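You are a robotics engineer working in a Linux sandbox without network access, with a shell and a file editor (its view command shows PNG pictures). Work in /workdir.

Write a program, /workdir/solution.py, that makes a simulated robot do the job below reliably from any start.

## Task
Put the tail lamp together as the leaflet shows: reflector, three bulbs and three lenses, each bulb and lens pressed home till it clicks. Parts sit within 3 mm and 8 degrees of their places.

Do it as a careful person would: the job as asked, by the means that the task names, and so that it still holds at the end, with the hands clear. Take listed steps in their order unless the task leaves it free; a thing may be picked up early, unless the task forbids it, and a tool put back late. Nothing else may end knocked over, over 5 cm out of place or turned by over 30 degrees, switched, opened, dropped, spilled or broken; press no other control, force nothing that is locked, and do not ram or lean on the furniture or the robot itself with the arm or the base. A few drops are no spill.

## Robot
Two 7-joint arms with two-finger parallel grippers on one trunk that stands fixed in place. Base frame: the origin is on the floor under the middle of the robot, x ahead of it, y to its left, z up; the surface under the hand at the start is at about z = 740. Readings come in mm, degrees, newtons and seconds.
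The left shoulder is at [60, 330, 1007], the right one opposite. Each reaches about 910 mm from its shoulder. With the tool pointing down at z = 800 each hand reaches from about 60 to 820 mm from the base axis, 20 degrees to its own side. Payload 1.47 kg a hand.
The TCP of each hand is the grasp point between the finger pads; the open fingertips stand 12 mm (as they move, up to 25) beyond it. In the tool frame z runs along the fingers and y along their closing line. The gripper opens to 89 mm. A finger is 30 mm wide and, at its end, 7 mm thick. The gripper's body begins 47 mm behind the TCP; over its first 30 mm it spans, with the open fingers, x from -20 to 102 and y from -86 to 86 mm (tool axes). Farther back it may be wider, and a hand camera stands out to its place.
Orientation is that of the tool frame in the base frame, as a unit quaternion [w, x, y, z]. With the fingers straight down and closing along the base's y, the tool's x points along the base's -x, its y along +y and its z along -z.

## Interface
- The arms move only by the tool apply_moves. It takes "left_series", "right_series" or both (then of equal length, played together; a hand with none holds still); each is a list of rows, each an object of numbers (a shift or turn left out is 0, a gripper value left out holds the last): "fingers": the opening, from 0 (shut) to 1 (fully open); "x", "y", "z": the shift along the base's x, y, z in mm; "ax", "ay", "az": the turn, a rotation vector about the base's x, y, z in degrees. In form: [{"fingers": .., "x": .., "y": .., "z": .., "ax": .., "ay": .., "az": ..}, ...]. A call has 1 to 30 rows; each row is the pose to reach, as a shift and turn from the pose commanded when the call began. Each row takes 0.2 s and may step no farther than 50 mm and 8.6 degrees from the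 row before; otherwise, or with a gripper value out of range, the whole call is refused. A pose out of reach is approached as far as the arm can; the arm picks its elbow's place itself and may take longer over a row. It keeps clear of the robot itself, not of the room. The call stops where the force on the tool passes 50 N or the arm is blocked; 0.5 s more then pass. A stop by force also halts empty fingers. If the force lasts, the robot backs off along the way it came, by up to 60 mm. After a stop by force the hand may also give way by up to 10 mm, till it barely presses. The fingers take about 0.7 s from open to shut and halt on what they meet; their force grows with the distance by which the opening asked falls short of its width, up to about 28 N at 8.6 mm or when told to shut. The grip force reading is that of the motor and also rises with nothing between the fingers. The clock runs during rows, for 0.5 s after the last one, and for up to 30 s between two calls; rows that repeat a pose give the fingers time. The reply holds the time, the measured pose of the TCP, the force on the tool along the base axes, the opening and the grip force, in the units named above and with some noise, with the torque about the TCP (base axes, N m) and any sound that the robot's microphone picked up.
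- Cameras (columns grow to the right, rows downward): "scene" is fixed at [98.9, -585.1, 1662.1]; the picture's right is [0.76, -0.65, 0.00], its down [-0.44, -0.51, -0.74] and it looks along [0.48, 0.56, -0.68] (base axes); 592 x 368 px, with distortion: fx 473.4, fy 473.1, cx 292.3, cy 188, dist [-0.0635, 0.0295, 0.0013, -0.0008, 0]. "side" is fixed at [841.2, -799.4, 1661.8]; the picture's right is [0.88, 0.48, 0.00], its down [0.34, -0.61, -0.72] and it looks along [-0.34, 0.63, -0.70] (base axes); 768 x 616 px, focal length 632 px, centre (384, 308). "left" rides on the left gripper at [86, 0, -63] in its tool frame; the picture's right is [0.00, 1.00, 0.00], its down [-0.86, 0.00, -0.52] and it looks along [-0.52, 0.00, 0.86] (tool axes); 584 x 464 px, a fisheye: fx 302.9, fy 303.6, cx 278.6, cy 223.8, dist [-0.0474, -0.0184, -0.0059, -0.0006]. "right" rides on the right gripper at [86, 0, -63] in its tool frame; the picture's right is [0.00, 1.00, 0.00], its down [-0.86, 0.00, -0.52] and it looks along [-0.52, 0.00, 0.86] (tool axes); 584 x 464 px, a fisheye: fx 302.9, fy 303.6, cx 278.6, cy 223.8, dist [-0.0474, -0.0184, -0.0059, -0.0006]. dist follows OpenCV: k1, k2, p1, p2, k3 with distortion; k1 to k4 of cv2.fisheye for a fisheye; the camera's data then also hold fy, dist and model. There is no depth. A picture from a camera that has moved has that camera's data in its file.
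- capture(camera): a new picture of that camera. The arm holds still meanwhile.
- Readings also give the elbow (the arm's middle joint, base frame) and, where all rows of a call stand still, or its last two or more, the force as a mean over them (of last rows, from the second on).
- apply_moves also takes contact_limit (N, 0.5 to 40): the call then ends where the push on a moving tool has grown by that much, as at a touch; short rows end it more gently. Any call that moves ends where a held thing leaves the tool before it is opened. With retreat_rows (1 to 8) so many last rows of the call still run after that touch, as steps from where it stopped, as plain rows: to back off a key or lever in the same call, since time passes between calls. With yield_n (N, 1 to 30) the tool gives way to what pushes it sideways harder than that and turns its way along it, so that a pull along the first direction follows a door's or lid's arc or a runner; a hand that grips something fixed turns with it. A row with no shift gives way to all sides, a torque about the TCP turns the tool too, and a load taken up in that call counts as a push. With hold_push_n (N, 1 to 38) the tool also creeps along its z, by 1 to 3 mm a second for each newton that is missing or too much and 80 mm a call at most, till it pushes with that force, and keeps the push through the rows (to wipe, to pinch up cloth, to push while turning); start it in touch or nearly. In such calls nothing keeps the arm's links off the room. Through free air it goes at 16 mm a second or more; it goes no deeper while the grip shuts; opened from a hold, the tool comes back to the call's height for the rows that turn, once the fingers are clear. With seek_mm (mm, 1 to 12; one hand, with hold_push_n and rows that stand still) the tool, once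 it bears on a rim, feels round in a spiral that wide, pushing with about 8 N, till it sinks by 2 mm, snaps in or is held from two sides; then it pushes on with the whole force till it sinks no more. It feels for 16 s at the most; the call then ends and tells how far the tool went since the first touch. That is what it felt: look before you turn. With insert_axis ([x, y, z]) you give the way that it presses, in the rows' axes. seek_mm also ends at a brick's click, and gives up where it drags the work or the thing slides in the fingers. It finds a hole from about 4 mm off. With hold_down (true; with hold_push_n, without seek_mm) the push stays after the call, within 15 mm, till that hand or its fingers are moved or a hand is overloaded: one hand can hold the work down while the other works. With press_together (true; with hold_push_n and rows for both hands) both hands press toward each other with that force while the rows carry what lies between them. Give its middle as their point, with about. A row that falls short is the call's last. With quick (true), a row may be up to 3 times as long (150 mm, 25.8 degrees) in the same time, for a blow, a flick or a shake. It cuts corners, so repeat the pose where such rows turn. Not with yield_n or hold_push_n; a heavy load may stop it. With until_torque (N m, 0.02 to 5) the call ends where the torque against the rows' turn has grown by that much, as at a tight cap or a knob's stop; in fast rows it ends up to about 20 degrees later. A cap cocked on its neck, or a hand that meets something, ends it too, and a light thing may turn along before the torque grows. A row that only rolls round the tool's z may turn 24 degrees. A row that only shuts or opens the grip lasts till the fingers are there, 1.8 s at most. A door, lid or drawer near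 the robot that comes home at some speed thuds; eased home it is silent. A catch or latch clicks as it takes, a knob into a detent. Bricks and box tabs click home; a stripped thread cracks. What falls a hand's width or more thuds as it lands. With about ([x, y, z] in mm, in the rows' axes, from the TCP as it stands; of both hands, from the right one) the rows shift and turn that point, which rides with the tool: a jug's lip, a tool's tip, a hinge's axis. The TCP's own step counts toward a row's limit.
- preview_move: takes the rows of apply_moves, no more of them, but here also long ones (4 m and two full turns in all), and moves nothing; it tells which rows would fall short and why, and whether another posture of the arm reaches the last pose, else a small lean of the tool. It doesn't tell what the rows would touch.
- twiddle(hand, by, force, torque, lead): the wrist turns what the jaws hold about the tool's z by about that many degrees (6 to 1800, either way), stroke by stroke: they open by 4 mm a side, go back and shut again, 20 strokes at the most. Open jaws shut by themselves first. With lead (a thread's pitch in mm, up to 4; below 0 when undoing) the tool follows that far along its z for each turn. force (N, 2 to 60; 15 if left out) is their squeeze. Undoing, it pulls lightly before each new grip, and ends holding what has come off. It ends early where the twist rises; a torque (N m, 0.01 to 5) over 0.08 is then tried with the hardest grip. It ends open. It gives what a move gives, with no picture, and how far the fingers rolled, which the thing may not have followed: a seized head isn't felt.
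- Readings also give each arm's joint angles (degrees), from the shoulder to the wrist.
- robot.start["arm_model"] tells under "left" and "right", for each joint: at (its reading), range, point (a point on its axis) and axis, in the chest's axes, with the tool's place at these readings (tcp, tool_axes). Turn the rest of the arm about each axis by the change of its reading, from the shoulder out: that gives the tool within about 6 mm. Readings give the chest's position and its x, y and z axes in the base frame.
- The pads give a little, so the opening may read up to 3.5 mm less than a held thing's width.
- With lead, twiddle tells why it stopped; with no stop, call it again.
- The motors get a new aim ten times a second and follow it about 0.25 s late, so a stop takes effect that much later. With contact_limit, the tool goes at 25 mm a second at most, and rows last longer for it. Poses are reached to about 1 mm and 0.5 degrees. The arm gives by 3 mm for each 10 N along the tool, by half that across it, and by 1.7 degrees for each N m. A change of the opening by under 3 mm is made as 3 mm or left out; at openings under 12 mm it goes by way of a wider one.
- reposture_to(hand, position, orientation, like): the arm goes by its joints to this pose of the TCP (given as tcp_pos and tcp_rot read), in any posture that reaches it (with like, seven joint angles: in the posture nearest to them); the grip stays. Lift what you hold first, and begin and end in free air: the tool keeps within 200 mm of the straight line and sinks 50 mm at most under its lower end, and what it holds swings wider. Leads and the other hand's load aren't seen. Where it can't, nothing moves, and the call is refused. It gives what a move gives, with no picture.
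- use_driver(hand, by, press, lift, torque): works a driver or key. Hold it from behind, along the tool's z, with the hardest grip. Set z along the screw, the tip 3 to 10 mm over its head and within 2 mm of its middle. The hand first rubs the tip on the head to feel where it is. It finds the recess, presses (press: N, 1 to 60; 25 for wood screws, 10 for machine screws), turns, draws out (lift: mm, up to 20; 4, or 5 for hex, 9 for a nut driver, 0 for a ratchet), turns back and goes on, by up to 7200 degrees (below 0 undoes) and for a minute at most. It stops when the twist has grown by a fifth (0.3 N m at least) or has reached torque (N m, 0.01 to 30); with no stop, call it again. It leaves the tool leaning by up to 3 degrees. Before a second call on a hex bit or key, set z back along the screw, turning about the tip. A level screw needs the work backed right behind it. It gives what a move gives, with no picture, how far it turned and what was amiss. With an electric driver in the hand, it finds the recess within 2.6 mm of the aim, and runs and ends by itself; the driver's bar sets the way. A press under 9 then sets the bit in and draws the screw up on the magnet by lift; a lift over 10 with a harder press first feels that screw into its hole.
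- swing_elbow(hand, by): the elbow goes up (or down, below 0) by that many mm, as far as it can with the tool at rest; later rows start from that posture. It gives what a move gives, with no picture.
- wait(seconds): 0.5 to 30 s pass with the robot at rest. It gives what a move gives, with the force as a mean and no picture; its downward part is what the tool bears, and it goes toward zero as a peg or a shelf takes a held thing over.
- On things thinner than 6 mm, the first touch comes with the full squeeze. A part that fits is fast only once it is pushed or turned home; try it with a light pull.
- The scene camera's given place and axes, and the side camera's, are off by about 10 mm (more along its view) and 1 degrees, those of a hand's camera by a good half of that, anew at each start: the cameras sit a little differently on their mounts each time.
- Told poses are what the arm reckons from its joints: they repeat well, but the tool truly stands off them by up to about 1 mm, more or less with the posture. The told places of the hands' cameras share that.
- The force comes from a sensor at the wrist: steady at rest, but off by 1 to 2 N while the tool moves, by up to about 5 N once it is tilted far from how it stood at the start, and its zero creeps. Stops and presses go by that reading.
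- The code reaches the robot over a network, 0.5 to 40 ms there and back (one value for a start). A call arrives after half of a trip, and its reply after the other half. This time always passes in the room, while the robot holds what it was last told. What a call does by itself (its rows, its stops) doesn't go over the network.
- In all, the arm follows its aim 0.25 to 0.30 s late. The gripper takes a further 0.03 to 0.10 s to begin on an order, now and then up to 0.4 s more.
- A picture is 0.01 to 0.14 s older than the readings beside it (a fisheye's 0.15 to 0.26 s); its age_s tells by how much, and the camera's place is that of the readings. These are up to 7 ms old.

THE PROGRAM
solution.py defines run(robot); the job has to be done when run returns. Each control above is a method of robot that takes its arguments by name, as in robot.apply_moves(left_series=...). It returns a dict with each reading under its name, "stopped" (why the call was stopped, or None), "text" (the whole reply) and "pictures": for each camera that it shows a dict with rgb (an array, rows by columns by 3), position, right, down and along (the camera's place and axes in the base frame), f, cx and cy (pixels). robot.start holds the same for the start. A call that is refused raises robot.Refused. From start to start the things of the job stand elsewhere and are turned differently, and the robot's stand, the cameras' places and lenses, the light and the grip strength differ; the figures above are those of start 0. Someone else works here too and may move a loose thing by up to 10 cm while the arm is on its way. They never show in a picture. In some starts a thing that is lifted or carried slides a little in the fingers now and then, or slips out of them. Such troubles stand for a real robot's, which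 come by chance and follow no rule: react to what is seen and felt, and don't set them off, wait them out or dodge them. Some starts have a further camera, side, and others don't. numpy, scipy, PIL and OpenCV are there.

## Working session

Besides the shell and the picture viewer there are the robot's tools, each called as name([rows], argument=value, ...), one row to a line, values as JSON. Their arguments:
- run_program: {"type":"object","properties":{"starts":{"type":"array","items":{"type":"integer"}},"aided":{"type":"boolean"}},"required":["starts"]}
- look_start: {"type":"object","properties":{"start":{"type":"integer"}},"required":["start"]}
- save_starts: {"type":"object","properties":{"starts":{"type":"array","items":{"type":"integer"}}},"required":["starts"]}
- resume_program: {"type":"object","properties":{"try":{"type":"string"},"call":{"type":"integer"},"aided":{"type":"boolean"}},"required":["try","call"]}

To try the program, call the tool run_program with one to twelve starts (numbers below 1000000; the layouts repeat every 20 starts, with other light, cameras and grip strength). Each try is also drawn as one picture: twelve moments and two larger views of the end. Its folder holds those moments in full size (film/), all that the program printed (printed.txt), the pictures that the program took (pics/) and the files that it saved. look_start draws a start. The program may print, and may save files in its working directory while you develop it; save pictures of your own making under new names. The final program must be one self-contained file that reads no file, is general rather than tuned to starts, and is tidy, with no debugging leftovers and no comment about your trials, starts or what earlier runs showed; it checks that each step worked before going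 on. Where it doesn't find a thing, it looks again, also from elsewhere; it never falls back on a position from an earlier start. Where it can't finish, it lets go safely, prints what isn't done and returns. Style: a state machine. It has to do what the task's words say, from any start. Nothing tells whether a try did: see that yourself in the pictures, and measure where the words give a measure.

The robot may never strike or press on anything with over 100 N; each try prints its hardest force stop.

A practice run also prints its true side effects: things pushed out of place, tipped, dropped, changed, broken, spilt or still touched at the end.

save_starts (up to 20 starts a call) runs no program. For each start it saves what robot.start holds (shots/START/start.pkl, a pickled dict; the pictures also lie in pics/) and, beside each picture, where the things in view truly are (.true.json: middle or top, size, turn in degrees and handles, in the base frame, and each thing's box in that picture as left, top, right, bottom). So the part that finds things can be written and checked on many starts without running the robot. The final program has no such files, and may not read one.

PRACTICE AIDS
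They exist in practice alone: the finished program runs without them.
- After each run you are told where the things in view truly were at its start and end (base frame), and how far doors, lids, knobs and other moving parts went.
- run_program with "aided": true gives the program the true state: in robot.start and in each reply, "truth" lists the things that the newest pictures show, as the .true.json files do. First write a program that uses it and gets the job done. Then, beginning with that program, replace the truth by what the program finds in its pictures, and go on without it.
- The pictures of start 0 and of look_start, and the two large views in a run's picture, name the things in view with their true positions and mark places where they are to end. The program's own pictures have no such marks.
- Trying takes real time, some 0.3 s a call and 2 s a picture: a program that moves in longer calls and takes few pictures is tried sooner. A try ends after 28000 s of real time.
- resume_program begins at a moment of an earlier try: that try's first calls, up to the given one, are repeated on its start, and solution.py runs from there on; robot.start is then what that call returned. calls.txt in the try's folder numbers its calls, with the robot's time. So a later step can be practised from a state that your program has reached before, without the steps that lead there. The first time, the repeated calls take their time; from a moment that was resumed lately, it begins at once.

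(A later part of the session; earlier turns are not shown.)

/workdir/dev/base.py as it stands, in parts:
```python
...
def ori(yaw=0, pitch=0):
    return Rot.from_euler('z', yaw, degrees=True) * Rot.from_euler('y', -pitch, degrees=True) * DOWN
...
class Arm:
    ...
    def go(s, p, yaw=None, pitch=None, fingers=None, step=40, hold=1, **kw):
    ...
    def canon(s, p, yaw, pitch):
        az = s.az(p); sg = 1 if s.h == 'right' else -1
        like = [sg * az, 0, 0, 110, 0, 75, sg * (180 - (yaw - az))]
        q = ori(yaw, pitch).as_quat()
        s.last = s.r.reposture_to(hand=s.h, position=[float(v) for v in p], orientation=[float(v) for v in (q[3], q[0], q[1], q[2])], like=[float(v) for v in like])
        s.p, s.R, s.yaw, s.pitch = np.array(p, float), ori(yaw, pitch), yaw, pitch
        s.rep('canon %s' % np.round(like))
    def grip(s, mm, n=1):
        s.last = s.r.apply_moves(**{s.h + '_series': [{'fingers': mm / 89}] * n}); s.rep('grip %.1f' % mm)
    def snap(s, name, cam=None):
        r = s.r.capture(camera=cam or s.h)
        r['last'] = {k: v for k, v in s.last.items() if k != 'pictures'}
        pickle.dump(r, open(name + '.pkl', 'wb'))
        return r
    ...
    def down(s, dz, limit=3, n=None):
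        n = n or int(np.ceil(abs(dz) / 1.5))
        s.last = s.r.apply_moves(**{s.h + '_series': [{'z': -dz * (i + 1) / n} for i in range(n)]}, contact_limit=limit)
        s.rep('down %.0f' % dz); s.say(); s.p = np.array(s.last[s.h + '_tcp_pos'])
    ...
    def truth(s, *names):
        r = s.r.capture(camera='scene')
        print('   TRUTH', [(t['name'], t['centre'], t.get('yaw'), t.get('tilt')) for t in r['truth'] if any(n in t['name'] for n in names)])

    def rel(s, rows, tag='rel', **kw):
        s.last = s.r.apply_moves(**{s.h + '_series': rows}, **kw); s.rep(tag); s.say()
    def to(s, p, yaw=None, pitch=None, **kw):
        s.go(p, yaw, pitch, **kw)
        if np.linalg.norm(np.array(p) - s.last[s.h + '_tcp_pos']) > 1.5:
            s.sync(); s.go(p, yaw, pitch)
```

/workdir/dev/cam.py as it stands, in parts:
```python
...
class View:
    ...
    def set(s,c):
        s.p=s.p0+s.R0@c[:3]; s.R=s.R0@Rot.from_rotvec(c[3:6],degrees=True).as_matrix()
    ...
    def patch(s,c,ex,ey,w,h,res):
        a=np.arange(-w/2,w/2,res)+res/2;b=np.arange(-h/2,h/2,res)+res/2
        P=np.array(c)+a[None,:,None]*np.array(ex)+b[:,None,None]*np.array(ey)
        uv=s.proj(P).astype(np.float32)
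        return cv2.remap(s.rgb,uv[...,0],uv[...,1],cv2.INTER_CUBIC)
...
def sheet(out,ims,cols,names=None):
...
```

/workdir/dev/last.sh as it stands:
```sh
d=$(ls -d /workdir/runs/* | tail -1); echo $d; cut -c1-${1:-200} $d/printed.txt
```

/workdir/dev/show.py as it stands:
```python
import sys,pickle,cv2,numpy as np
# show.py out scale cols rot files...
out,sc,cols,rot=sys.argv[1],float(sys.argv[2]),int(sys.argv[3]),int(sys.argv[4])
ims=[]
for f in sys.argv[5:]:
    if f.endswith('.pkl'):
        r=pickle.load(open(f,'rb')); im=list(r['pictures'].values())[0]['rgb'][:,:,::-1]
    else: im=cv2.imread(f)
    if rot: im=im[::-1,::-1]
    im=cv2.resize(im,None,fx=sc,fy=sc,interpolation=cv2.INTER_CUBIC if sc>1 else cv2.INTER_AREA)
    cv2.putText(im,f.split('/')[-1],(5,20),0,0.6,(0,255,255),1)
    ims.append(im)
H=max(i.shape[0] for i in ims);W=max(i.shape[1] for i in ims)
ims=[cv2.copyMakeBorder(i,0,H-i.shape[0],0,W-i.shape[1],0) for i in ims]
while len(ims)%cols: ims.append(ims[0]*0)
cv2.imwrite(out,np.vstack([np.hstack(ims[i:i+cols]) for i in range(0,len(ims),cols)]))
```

```bash
cd /workdir && cat >> dev/base.py <<'E'
    def press(s, fmax, zmin=None, step=2.0, gain=0.25, n=25):
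        c = np.zeros(3)
        for i in range(n):
            F = np.array(s.last[s.h + '_force'])
            d = np.array([gain * F[0], gain * F[1], -step])
            c += d
            s.rel([dict(zip('xyz', map(float, d)))] * 3, '  press %s' % np.round(c, 1))
            if s.last.get('heard') or s.last[s.h + '_force'][2] > fmax: break
        s.p = s.p + c
E
cat > dev/ex1.py <<'E'
def tip(T, yaw, pitch, tipz, fin):
    return np.array([T[0], T[1], tipz]) - ori(yaw, pitch).apply([0, 0, fin])
def run(robot):
    L = Arm(robot, 'left'); R = Arm(robot, 'right')
    L.canon([500, 150, 950], 0, 0)
    R.canon([480, -400, 1050], 90, 0)
    R.go([460, -100, 1020], 90, 55); R.snap('g0')
    L.go([500, 150, 950], 90, 0); R.snap('g1'); L.snap('g1l')
    L.grip(15); R.snap('g2')
    L.canon([400, 330, 1050], 20, 0); L.grip(89)
    R.go([500, -250, 950], 90, 0)
    R.go([656, -214, 860], 181, -15, fingers=40 / 89)
    off = ori(181, -15).apply([0, 0, -14])
    R.go(np.array([656, -214, 768]) + off); R.snap('w0'); R.grip(0); R.snap('w1')
    held = R.R.inv().apply(np.array([656, -214, 740]) - R.last['right_tcp_pos'])
    R.go(R.p + [0, 0, 60]); R.truth('stop')
    def at(T, yaw, pitch): return np.array(T) - ori(yaw, pitch).apply(held)
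    for dx, dy, a in ((0, 0, 0), (1.5, 0, 0), (-2.5, 0, 0), (0, 0, 5), (0, 0, 10)):
        print('--- holder', dx, dy, a)
        R.to(at([585 + dx, -120 + dy, 762], 180 + a, -15), 180 + a, -15); z = R.p[2] - 6
        R.down(18, 2.5); R.press(3, n=3); print('   depth', z - R.last['right_tcp_pos'][2])
        R.truth('stop'); R.go(R.p + [0, 0, 25])
    R.go(R.p + [0, 0, 50])
    R.to(at([690, 50, 830], 180, -15), 180, -15); R.snap('w2')
    for dx, dy, a in ((0, 0, 0), (0, 0, 3), (0, 0, 5), (0, 0, -4), (0, 0, -8)):
        print('--- socket', dx, dy, a)
        R.to(at([690 + dx, 50 + dy, 802], 180 + a, -15), 180 + a, -15); z = R.p[2] - 6
        R.down(16, 2.5); R.press(3, n=3); print('   depth', z - R.last['right_tcp_pos'][2])
        R.truth('stop')
        if a != -8: R.go(R.p + [0, 0, 20])
    for i in range(8):
        R.go(R.p + at([0, 0, 0], R.yaw + 1.5, -15) - at([0, 0, 0], R.yaw, -15), R.yaw + 1.5, hold=2); print('   depth', z - R.last['right_tcp_pos'][2])
        if z - R.last['right_tcp_pos'][2] > 3: break
    R.press(30); R.truth('stop')
    R.go(R.last['right_tcp_pos']); R.grip(36); R.go(R.p + [0, 0, 70]); R.truth('stop')
    R.go([700, -104, 880], 200, -20, fingers=70 / 89)
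    R.go([771, -104, 880], 200, -20)
    R.go([771, -104, 778]); R.snap('l0'); R.grip(0); R.snap('l1')
    held = R.R.inv().apply(np.array([771, -104, 740]) - R.last['right_tcp_pos'])
    R.go(R.p + [0, 0, 100])
    R.to(at([690, -50, 840], 200, -20))
    for dx, dy in ((0, 0), (1.5, 0), (0, -2.5), (-3.5, 0), (0, 0)):
        print('--- lens', dx, dy)
        R.go(R.p + [0, 0, 15])
        R.to(at([690 + dx, -50 + dy, 790], 200, -20)); z = R.p[2] - 4
        R.down(14, 2.5); R.press(3, n=3); print('   depth', z - R.last['right_tcp_pos'][2])
        R.truth('indicator lens')
    R.press(34); R.truth('indicator lens')
    R.go(R.last['right_tcp_pos']); R.grip(70); R.go(R.p + [0, 0, 70]); R.truth('indicator lens')
E
cat dev/base.py dev/ex1.py > solution.py
```

```text
(no output)
```

run_program(starts=[0], aided=true)

```text
start 0: the program ran to its end; ended at 158 s after 144 calls; force stops 0; side effects: none; picture: runs/007_start0/film.png
truly, at the start (base frame, mm): reflector bowl middle [594.0, 38.0, 748.0], turned -175.0 degrees; stop lamp bulb middle [656.0, -214.0, 758.0], turned 91.0 degrees; tail lamp lens middle [686.0, 278.0, 765.0], turned 72.0 degrees; indicator bulb middle [548.0, 71.0, 755.0], turned 94.0 degrees; indicator bulb middle [701.0, -158.0, 755.0], turned 4.0 degrees; indicator lens middle [771.0, -104.0, 765.0], turned 17.0 degrees; indicator lens middle [780.0, -236.0, 765.0], turned 130.0 degrees; bulb holder middle [585.0, -120.0, 748.0], turned -90.0 degrees
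truly, at the end (base frame, mm): reflector bowl middle [594.0, 38.0, 748.0], turned -175.0 degrees; stop lamp bulb middle [690.0, 50.0, 806.0], turned 88.0 degrees; tail lamp lens middle [686.0, 278.0, 765.0], turned 72.0 degrees; indicator bulb middle [548.0, 71.0, 755.0], turned 94.0 degrees; indicator bulb middle [701.0, -158.0, 755.0], turned 4.0 degrees; indicator lens middle [690.0, -50.0, 805.0], turned 17.0 degrees; indicator lens middle [780.0, -236.0, 765.0], turned 130.0 degrees; bulb holder middle [582.0, -121.0, 748.0], turned -90.0 degrees; lamp leaflet middle [976.0, 22.0, 873.0], turned -103.0 degrees; door middle [51.0, 572.0, 999.0], turned to 0.0 degrees (shut 0.0, open 100.0); flange nut middle [865.0, -435.0, 746.0], turned -90.0 degrees
truly, parts that move: door turns from 0 (shut) to 100 (open) degrees: 0 at the start, 0 to 0 on the way, 0 at the end
4] [-0.  -0.6 -0. ] F [1.9, -0.6, 4.0] M [0.04, -0.18, 0.03] w 50.0 28.0 None 
   depth 2.300000000000068
   TRUTH [('indicator lens', [689.0, -50.0, 809.0], 17.0, 0), ('indicator lens', [780.0, -236.0, 765.0], 130.0, 0)]
--- lens 0 0
go [688.4 -50.7 834.7] 200 -20 | [687.3, -51.0, 834.7] [-0.   0.1 -0. ] F [0.5, -0.4, 0.0] M [0.06, 0.07, 0.02] w 50.0 28.1 None 
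go [689.7 -49.7 828.7] 200 -20 | [688.5, -49.8, 828.8] [-0.  0. -0.] F [0.2, -0.5, -0.1] M [0.05, 0.03, 0.03] w 50.0 27.7 None 
down 14 | [689.4, -50.3, 819.9] [-0.  0. -0.] F [0.2, -0.9, 1.0] M [0.03, -0.03, 0.01] w 50.0 28.2 stopped in row 9 ( 
  press [ 0.  -0.2 -2. ] | [689.6, -50.2, 819.8] [ 0.  -0.1 -0. ] F [-0.4, -1.2, 3.3] M [0.03, -0.01, 0.01] w 50.0 27.4 None 
   depth 4.900000000000091
   TRUTH [('indicator lens', [690.0, -50.0, 807.0], 17.0, 0), ('indicator lens', [780.0, -236.0, 765.0], 130.0, 0)]
  press [-0.1 -0.3 -2. ] | [689.6, -50.2, 819.8] [ 0.  -0.2 -0. ] F [-0.5, -1.0, 5.4] M [0.03, 0.03, 0.02] w 50.0 28.1 None 
  press [-0.2 -0.6 -4. ] | [689.7, -50.3, 819.7] [ 0.  -0.2 -0. ] F [-2.0, -1.7, 7.9] M [0.0, 0.07, 0.0] w 50.0 28.3 None 
  press [-0.7 -1.  -6. ] | [689.6, -50.3, 819.7] [ 0.2 -0.3  0. ] F [-0.7, -1.8, 9.4] M [0.02, 0.08, 0.02] w 50.0 28.1 None 
  press [-0.9 -1.4 -8. ] | [689.8, -50.4, 819.7] [ 0.2 -0.3  0. ] F [-3.0, -2.0, 12.3] M [-0.03, 0.15, 0.0] w 50.0 27.8 None 
  press [ -1.6  -1.9 -10. ] | [689.6, -50.4, 819.6] [ 0.2 -0.6  0. ] F [-1.8, -2.0, 13.9] M [-0.01, 0.15, 0.01] w 50.0 28.4 None 
  press [ -2.1  -2.4 -12. ] | [689.5, -50.5, 819.5] [ 0.2 -0.8  0. ] F [-1.3, -1.5, 15.7] M [0.0, 0.11, 0.01] w 50.0 27.9 None 
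  press [ -2.4  -2.8 -14. ] | [689.5, -50.5, 819.4] [ 0.4 -0.9  0. ] F [-2.5, -2.0, 18.3] M [-0.03, 0.16, 0.0] w 50.0 27.7 None 
  press [ -3.1  -3.3 -16. ] | [689.2, -50.4, 818.5] [ 0.4 -0.9  0. ] F [-2.2, -1.6, 19.4] M [-0.02, 0.12, 0.0] w 50.0 27.2 None snap
   TRUTH [('indicator lens', [690.0, -50.0, 805.0], 17.0, 0), ('indicator lens', [780.0, -236.0, 765.0], 130.0, 0)]
go [689.2 -50.4 818.5] 200 -20 | [689.5, -50.3, 818.5] [ 0.2 -0.3  0. ] F [2.2, -1.7, 0.6] M [0.17, -0.16, 0.07] w 50.0 27.7 None 
grip 70.0 | [688.6, -49.7, 818.3] [-0.3 -0.   0.1] F [0.2, -0.5, 0.6] M [0.06, 0.05, 0.03] w 70.0 0.1 None 
go [689.2 -50.4 888.5] 200 -20 | [688.2, -49.6, 888.8] [-0.1 -0.   0.1] F [-0.1, -0.4, 0.4] M [0.05, 0.0, 0.02] w 70.0 0.1 None 
   TRUTH [('indicator lens', [690.0, -50.0, 805.0], 17.0, 0), ('indicator lens', [780.0, -236.0, 765.0], 130.0, 0)]
```

```bash
cd /workdir && dev/last.sh | sed 's/None//; s/, (.indicator lens., .780.*//; s/ w [0-9.]* [0-9.]*//; s/\] \[[^]]*\] F/] F/; s/ M \[[^,]*,[^,]*, / Mz /; s/stopped in row/S/' | awk '/^go/ && !/ 17[0-9] -15/ {next} {print}'; d=$(ls -d runs/* | tail -1); python3 dev/show.py pics/v1.png 1.1 3 1 $d/{g0,g1,g2,w0,w1,l1}.pkl
```

```text
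/workdir/runs/007_start0
canon [  22.    0.    0.  110.    0.   75. -158.] | [500.3, 150.3, 950.0] F [0.0, 0.0, 0.1] Mz 0.0]  
canon [ -9.   0.   0. 110.   0.  75.  81.] | [480.1, -399.2, 1049.3] F [-0.2, -0.3, 0.0] Mz 0.0]  
grip 15.0 | [500.5, 150.3, 950.2] F [0.2, -0.2, 0.4] Mz 0.0]  
canon [  -0.    0.    0.  110.    0.   75. -160.] | [399.9, 329.8, 1050.6] F [0.2, 0.1, 0.3] Mz 0.0]  
grip 89.0 | [400.1, 329.9, 1050.2] F [0.0, 0.1, 0.1] Mz 0.01]  
grip 0.0 | [651.9, -213.8, 781.0] F [-0.1, -0.4, -0.2] Mz 0.02]  
   TRUTH [('stop lamp bulb', [656.0, -214.0, 819.0], 91.0, 0)]
--- holder 0 0 0
down 18 | [581.1, -119.4, 788.2] F [-0.2, -0.7, -0.1] Mz 0.02] S 12  
  press [-0.  -0.2 -2. ] | [581.0, -119.5, 788.2] F [-0.2, -0.2, 2.8] Mz 0.03]  
  press [-0.1 -0.2 -4. ] | [581.0, -119.5, 788.1] F [-1.6, -0.7, 6.0] Mz 0.02]  
   depth 8.899999999999977
   TRUTH [('stop lamp bulb', [585.0, -119.0, 765.0], 90.0, 0)]
--- holder 1.5 0 0
down 18 | [582.0, -120.2, 797.0] F [-0.1, 0.1, 0.1] Mz 0.01] S 6 ( 
  press [-0.  0. -2.] | [582.1, -120.1, 796.9] F [-1.2, -0.8, 3.3] Mz 0.01]  
   depth 0.10000000000002274
   TRUTH [('stop lamp bulb', [586.0, -120.0, 774.0], 90.0, 0)]
--- holder -2.5 0 0
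down 18 | [579.0, -119.6, 788.1] F [0.1, -0.3, -0.1] Mz 0.01] S 12  
  press [ 0.  -0.1 -2. ] | [578.8, -119.7, 788.1] F [-0.1, 0.3, 2.7] Mz 0.01]  
  press [ 0.  0. -4.] | [579.2, -119.5, 788.0] F [-2.5, -1.3, 6.3] Mz 0.01]  
   depth 9.0
   TRUTH [('stop lamp bulb', [583.0, -119.0, 765.0], 90.0, 0)]
--- holder 0 0 5
down 18 | [580.5, -119.9, 797.1] F [0.0, -0.4, -0.1] Mz 0.01] S 6 ( 
  press [ 0.  -0.1 -2. ] | [580.7, -119.7, 797.0] F [-1.3, -0.9, 3.3] Mz 0.0]  
   depth 0.0
   TRUTH [('stop lamp bulb', [585.0, -119.0, 774.0], 95.0, 0)]
--- holder 0 0 10
down 18 | [580.9, -120.8, 797.2] F [-0.3, -0.3, 0.4] Mz 0.02] S 6 ( 
  press [-0.1 -0.1 -2. ] | [581.1, -120.7, 797.1] F [-1.6, -0.8, 3.5] Mz 0.01]  
   depth -0.10000000000002274
   TRUTH [('stop lamp bulb', [585.0, -120.0, 774.0], 100.0, 0)]
--- socket 0 0 0
down 16 | [686.2, 49.9, 829.3] F [-0.4, -0.6, 0.7] Mz 0.03] S 11  
  press [-0.1 -0.2 -2. ] | [686.3, 49.9, 829.3] F [-1.2, -1.3, 2.8] Mz 0.02]  
  press [-0.4 -0.5 -4. ] | [686.1, 49.8, 829.2] F [-0.1, -1.2, 3.9] Mz 0.02]  
   depth 7.7999999999999545
   TRUTH [('stop lamp bulb', [690.0, 50.0, 807.0], 90.0, 0)]
--- socket 0 0 3
down 16 | [685.7, 49.9, 835.3] F [0.3, -0.5, 0.5] Mz 0.01] S 7 ( 
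  press [ 0.1 -0.1 -2. ] | [685.7, 49.9, 835.3] F [-1.1, -1.2, 3.1] Mz -0.01]  
   depth 1.7000000000000455
   TRUTH [('stop lamp bulb', [690.0, 50.0, 813.0], 93.0, 1)]
--- socket 0 0 5
down 16 | [685.6, 50.0, 835.9] F [0.4, -0.4, 0.6] Mz 0.02] S 8 ( 
  press [ 0.1 -0.1 -2. ] | [685.6, 50.0, 835.9] F [-1.2, -1.2, 3.0] Mz -0.01]  
  press [-0.2 -0.4 -4. ] | [685.6, 50.0, 835.8] F [-2.6, -2.0, 5.4] Mz -0.03]  
   depth 1.2000000000000455
   TRUTH [('stop lamp bulb', [690.0, 50.0, 813.0], 95.0, 1)]
--- socket 0 0 -4
go [685.9  50.6 843. ] 176 -15 | [685.9, 50.8, 843.2] F [-0.1, -0.3, 0.2] Mz 0.01]  
down 16 | [685.8, 50.3, 835.7] F [-0.1, -0.3, 0.3] Mz 0.01] S 7 ( 
  press [-0.  -0.1 -2. ] | [685.8, 50.2, 835.7] F [-1.6, -1.3, 2.9] Mz 0.02]  
  press [-0.4 -0.4 -4. ] | [685.8, 50.2, 835.7] F [-2.8, -2.0, 5.4] Mz 0.04]  
   depth 1.2999999999999545
   TRUTH [('stop lamp bulb', [690.0, 50.0, 813.0], 86.0, 1)]
go [685.4  49.9 851.7] 176 -15 | [685.5, 50.8, 852.2] F [-0.1, -0.5, 0.4] Mz 0.02]  
--- socket 0 0 -8
go [686.   50.8 843. ] 172 -15 | [686.2, 51.7, 843.2] F [-0.2, -0.2, 0.1] Mz 0.01]  
down 16 | [685.9, 51.3, 836.5] F [-0.8, -1.0, 0.4] Mz 0.02] S 7 ( 
  press [-0.2 -0.2 -2. ] | [685.8, 51.2, 836.4] F [-2.0, -1.6, 2.8] Mz 0.03]  
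  press [-0.7 -0.6 -4. ] | [685.8, 51.2, 836.4] F [-2.2, -1.7, 4.1] Mz 0.04]  
   depth 0.6000000000000227
   TRUTH [('stop lamp bulb', [690.0, 51.0, 814.0], 82.0, 1)]
go [685.2  50.5 832.5] 174 -15 | [685.7, 51.0, 836.1] F [-1.6, -1.4, 4.1] Mz 0.05]  
   depth 0.8999999999999773
go [685.2  50.4 832.5] 175 -15 | [685.7, 50.8, 835.8] F [-1.9, -2.2, 4.0] Mz 0.05]  
   depth 1.2000000000000455
go [685.1  50.3 832.5] 176 -15 | [685.6, 50.5, 835.4] F [-2.0, -2.5, 3.3] Mz 0.04]  
   depth 1.6000000000000227
go [685.1  50.2 832.5] 178 -15 | [685.9, 49.9, 832.8] F [0.5, -0.3, -0.1] Mz 0.02]  
   depth 4.2000000000000455
  press [ 0.1 -0.1 -2. ] | [685.8, 49.8, 830.8] F [0.3, -0.5, 0.1] Mz 0.02]  
  press [ 0.2 -0.2 -4. ] | [685.7, 49.8, 829.3] F [-0.2, -0.6, 1.4] Mz 0.02]  
  press [ 0.2 -0.4 -6. ] | [685.7, 49.8, 829.3] F [-1.1, -1.1, 3.3] Mz 0.02]  
  press [-0.1 -0.6 -8. ] | [685.7, 49.9, 829.2] F [-2.4, -2.0, 5.9] Mz 0.03]  
  press [ -0.7  -1.1 -10. ] | [685.6, 49.8, 829.2] F [-2.0, -1.6, 7.4] Mz 0.04]  
  press [ -1.2  -1.5 -12. ] | [685.4, 49.8, 829.1] F [-0.2, -1.3, 8.1] Mz 0.05]  
  press [ -1.3  -1.8 -14. ] | [685.5, 49.8, 829.1] F [-2.5, -1.8, 11.0] Mz 0.04]  
  press [ -1.9  -2.3 -16. ] | [685.3, 49.8, 829.0] F [-0.8, -1.6, 12.2] Mz 0.07]  
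  press [ -2.1  -2.7 -18. ] | [685.4, 49.7, 828.9] F [-3.1, -2.1, 14.8] Mz 0.05]  
  press [ -2.9  -3.2 -20. ] | [685.7, 49.5, 827.9] F [-0.9, -1.2, 15.4] Mz -0.03]  snap
   TRUTH [('stop lamp bulb', [690.0, 50.0, 806.0], 88.0, 1)]
go [685.7  49.5 827.9] 178 -15 | [686.2, 49.7, 828.0] F [1.5, 0.3, 0.4] Mz -0.03]  
grip 36.0 | [686.2, 49.7, 827.9] F [0.0, -0.3, 0.0] Mz 0.01]  
go [685.7  49.5 897.9] 178 -15 | [685.9, 49.4, 898.5] F [-0.2, 0.0, 0.5] Mz 0.0]  
   TRUTH [('stop lamp bulb', [690.0, 50.0, 806.0], 88.0, 0)]
grip 0.0 | [770.7, -103.7, 778.7] F [-0.4, -0.4, 0.0] Mz 0.02]  
--- lens 0 0
down 14 | [689.9, -49.8, 822.1] F [-0.3, -1.0, 0.1] Mz 0.03] S 7 ( 
  press [-0.1 -0.2 -2. ] | [689.9, -49.8, 822.1] F [-1.2, -1.5, 2.8] Mz 0.02]  
  press [-0.4 -0.6 -4. ] | [690.0, -49.7, 822.1] F [-2.6, -2.1, 5.6] Mz 0.0]  
   depth 2.6000000000000227
   TRUTH [('indicator lens', [690.0, -50.0, 809.0], 17.0, 0)
--- lens 1.5 0
down 14 | [690.9, -49.6, 823.2] F [-0.6, -0.8, 0.4] Mz 0.01] S 7 ( 
  press [-0.2 -0.2 -2. ] | [691.0, -49.6, 823.2] F [-1.1, -1.1, 3.1] Mz 0.02]  
   depth 1.5
   TRUTH [('indicator lens', [692.0, -49.0, 810.0], 17.0, 0)
--- lens 0 -2.5
down 14 | [689.6, -51.0, 819.8] F [-0.1, 0.4, 0.8] Mz 0.02] S 8 ( 
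  press [-0.   0.1 -2. ] | [689.9, -50.9, 819.7] F [-1.9, 0.2, 3.4] Mz 0.03]  
   depth 5.0
   TRUTH [('indicator lens', [690.0, -51.0, 806.0], 17.0, 0)
--- lens -3.5 0
down 14 | [687.7, -50.5, 823.7] F [0.8, -0.3, 0.8] Mz 0.01] S 6 ( 
  press [ 0.2 -0.1 -2. ] | [687.5, -50.5, 823.5] F [2.2, -0.4, 2.5] Mz 0.03]  
  press [ 0.8 -0.2 -4. ] | [688.5, -50.7, 822.4] F [1.9, -0.6, 4.0] Mz 0.03]  
   depth 2.300000000000068
   TRUTH [('indicator lens', [689.0, -50.0, 809.0], 17.0, 0)
--- lens 0 0
down 14 | [689.4, -50.3, 819.9] F [0.2, -0.9, 1.0] Mz 0.01] S 9 ( 
  press [ 0.  -0.2 -2. ] | [689.6, -50.2, 819.8] F [-0.4, -1.2, 3.3] Mz 0.01]  
   depth 4.900000000000091
   TRUTH [('indicator lens', [690.0, -50.0, 807.0], 17.0, 0)
  press [-0.1 -0.3 -2. ] | [689.6, -50.2, 819.8] F [-0.5, -1.0, 5.4] Mz 0.02]  
  press [-0.2 -0.6 -4. ] | [689.7, -50.3, 819.7] F [-2.0, -1.7, 7.9] Mz 0.0]  
  press [-0.7 -1.  -6. ] | [689.6, -50.3, 819.7] F [-0.7, -1.8, 9.4] Mz 0.02]  
  press [-0.9 -1.4 -8. ] | [689.8, -50.4, 819.7] F [-3.0, -2.0, 12.3] Mz 0.0]  
  press [ -1.6  -1.9 -10. ] | [689.6, -50.4, 819.6] F [-1.8, -2.0, 13.9] Mz 0.01]  
  press [ -2.1  -2.4 -12. ] | [689.5, -50.5, 819.5] F [-1.3, -1.5, 15.7] Mz 0.01]  
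  press [ -2.4  -2.8 -14. ] | [689.5, -50.5, 819.4] F [-2.5, -2.0, 18.3] Mz 0.0]  
  press [ -3.1  -3.3 -16. ] | [689.2, -50.4, 818.5] F [-2.2, -1.6, 19.4] Mz 0.0]  snap
   TRUTH [('indicator lens', [690.0, -50.0, 805.0], 17.0, 0)
grip 70.0 | [688.6, -49.7, 818.3] F [0.2, -0.5, 0.6] Mz 0.03]  
   TRUTH [('indicator lens', [690.0, -50.0, 805.0], 17.0, 0)
```

View /workdir/pics/v1.png

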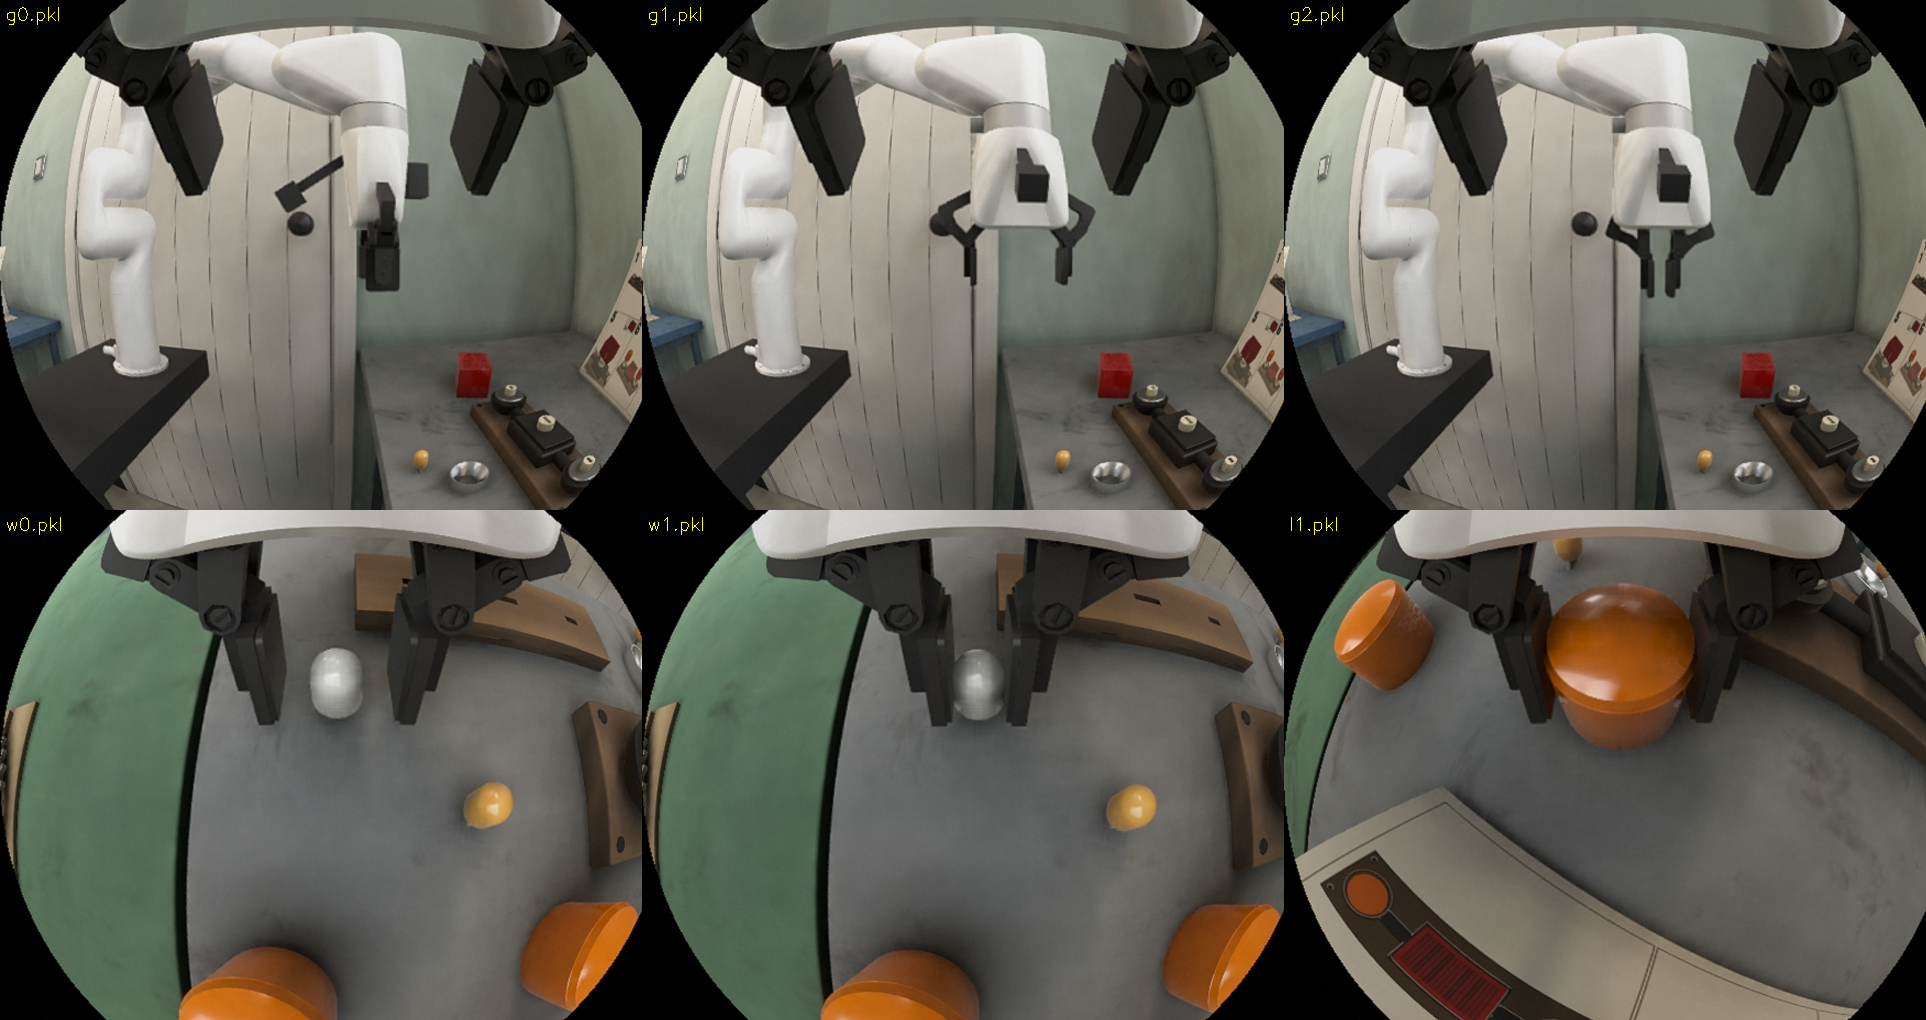

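```bash
cd /workdir && cat > dev/t4.py <<'E'
from cam import *
cal={'left':np.array([-4.45,-1.95,-2.03,-0.28,0.04,-0.7]),'right':np.array([-.73,1.91,-4.59,.92,.59,-.29])}
def V(r,n):
    v=View(f'runs/{r}_start0/{n}.pkl','tcp'); v.set(cal[v.h]); return v
def grid(im,w,h,res,step=10):
    im=im.copy(); o=im.copy()
    for k in range(-40,41):
        x=int(round((k*step+w/2)/res));y=int(round((k*step+h/2)/res))
        c=(0,255,0) if k else (255,0,255)
        cv2.line(im,(x,0),(x,3000),c,1);cv2.line(im,(0,y),(3000,y),c,1)
    return cv2.addWeighted(im,.35,o,.65,0)
ims=[]
for n in('g0','g1','g2'):
    ims.append(grid(V('007',n).patch([500,150,1050],[1,0,0],[0,0,-1],260,300,.5),260,300,.5,20))
for r,n,c,w in (('004','s3',[780,-236,765],70),('004','b4',[686,278,765],120),('004','b2',[548,71,760],35)):
    v=V(r,n); d=np.array(c)-v.p; ex=np.cross(d,[0,0,1]); ex/=np.linalg.norm(ex)
    ims.append(grid(v.patch(c,ex,[0,0,-1],w,w*1.15,w/520),w,w*1.15,w/520,5 if w<100 else 10))
sheet('pics/v1.png',ims,3)
E
python3 dev/t4.py
```

```text
(no output)
```

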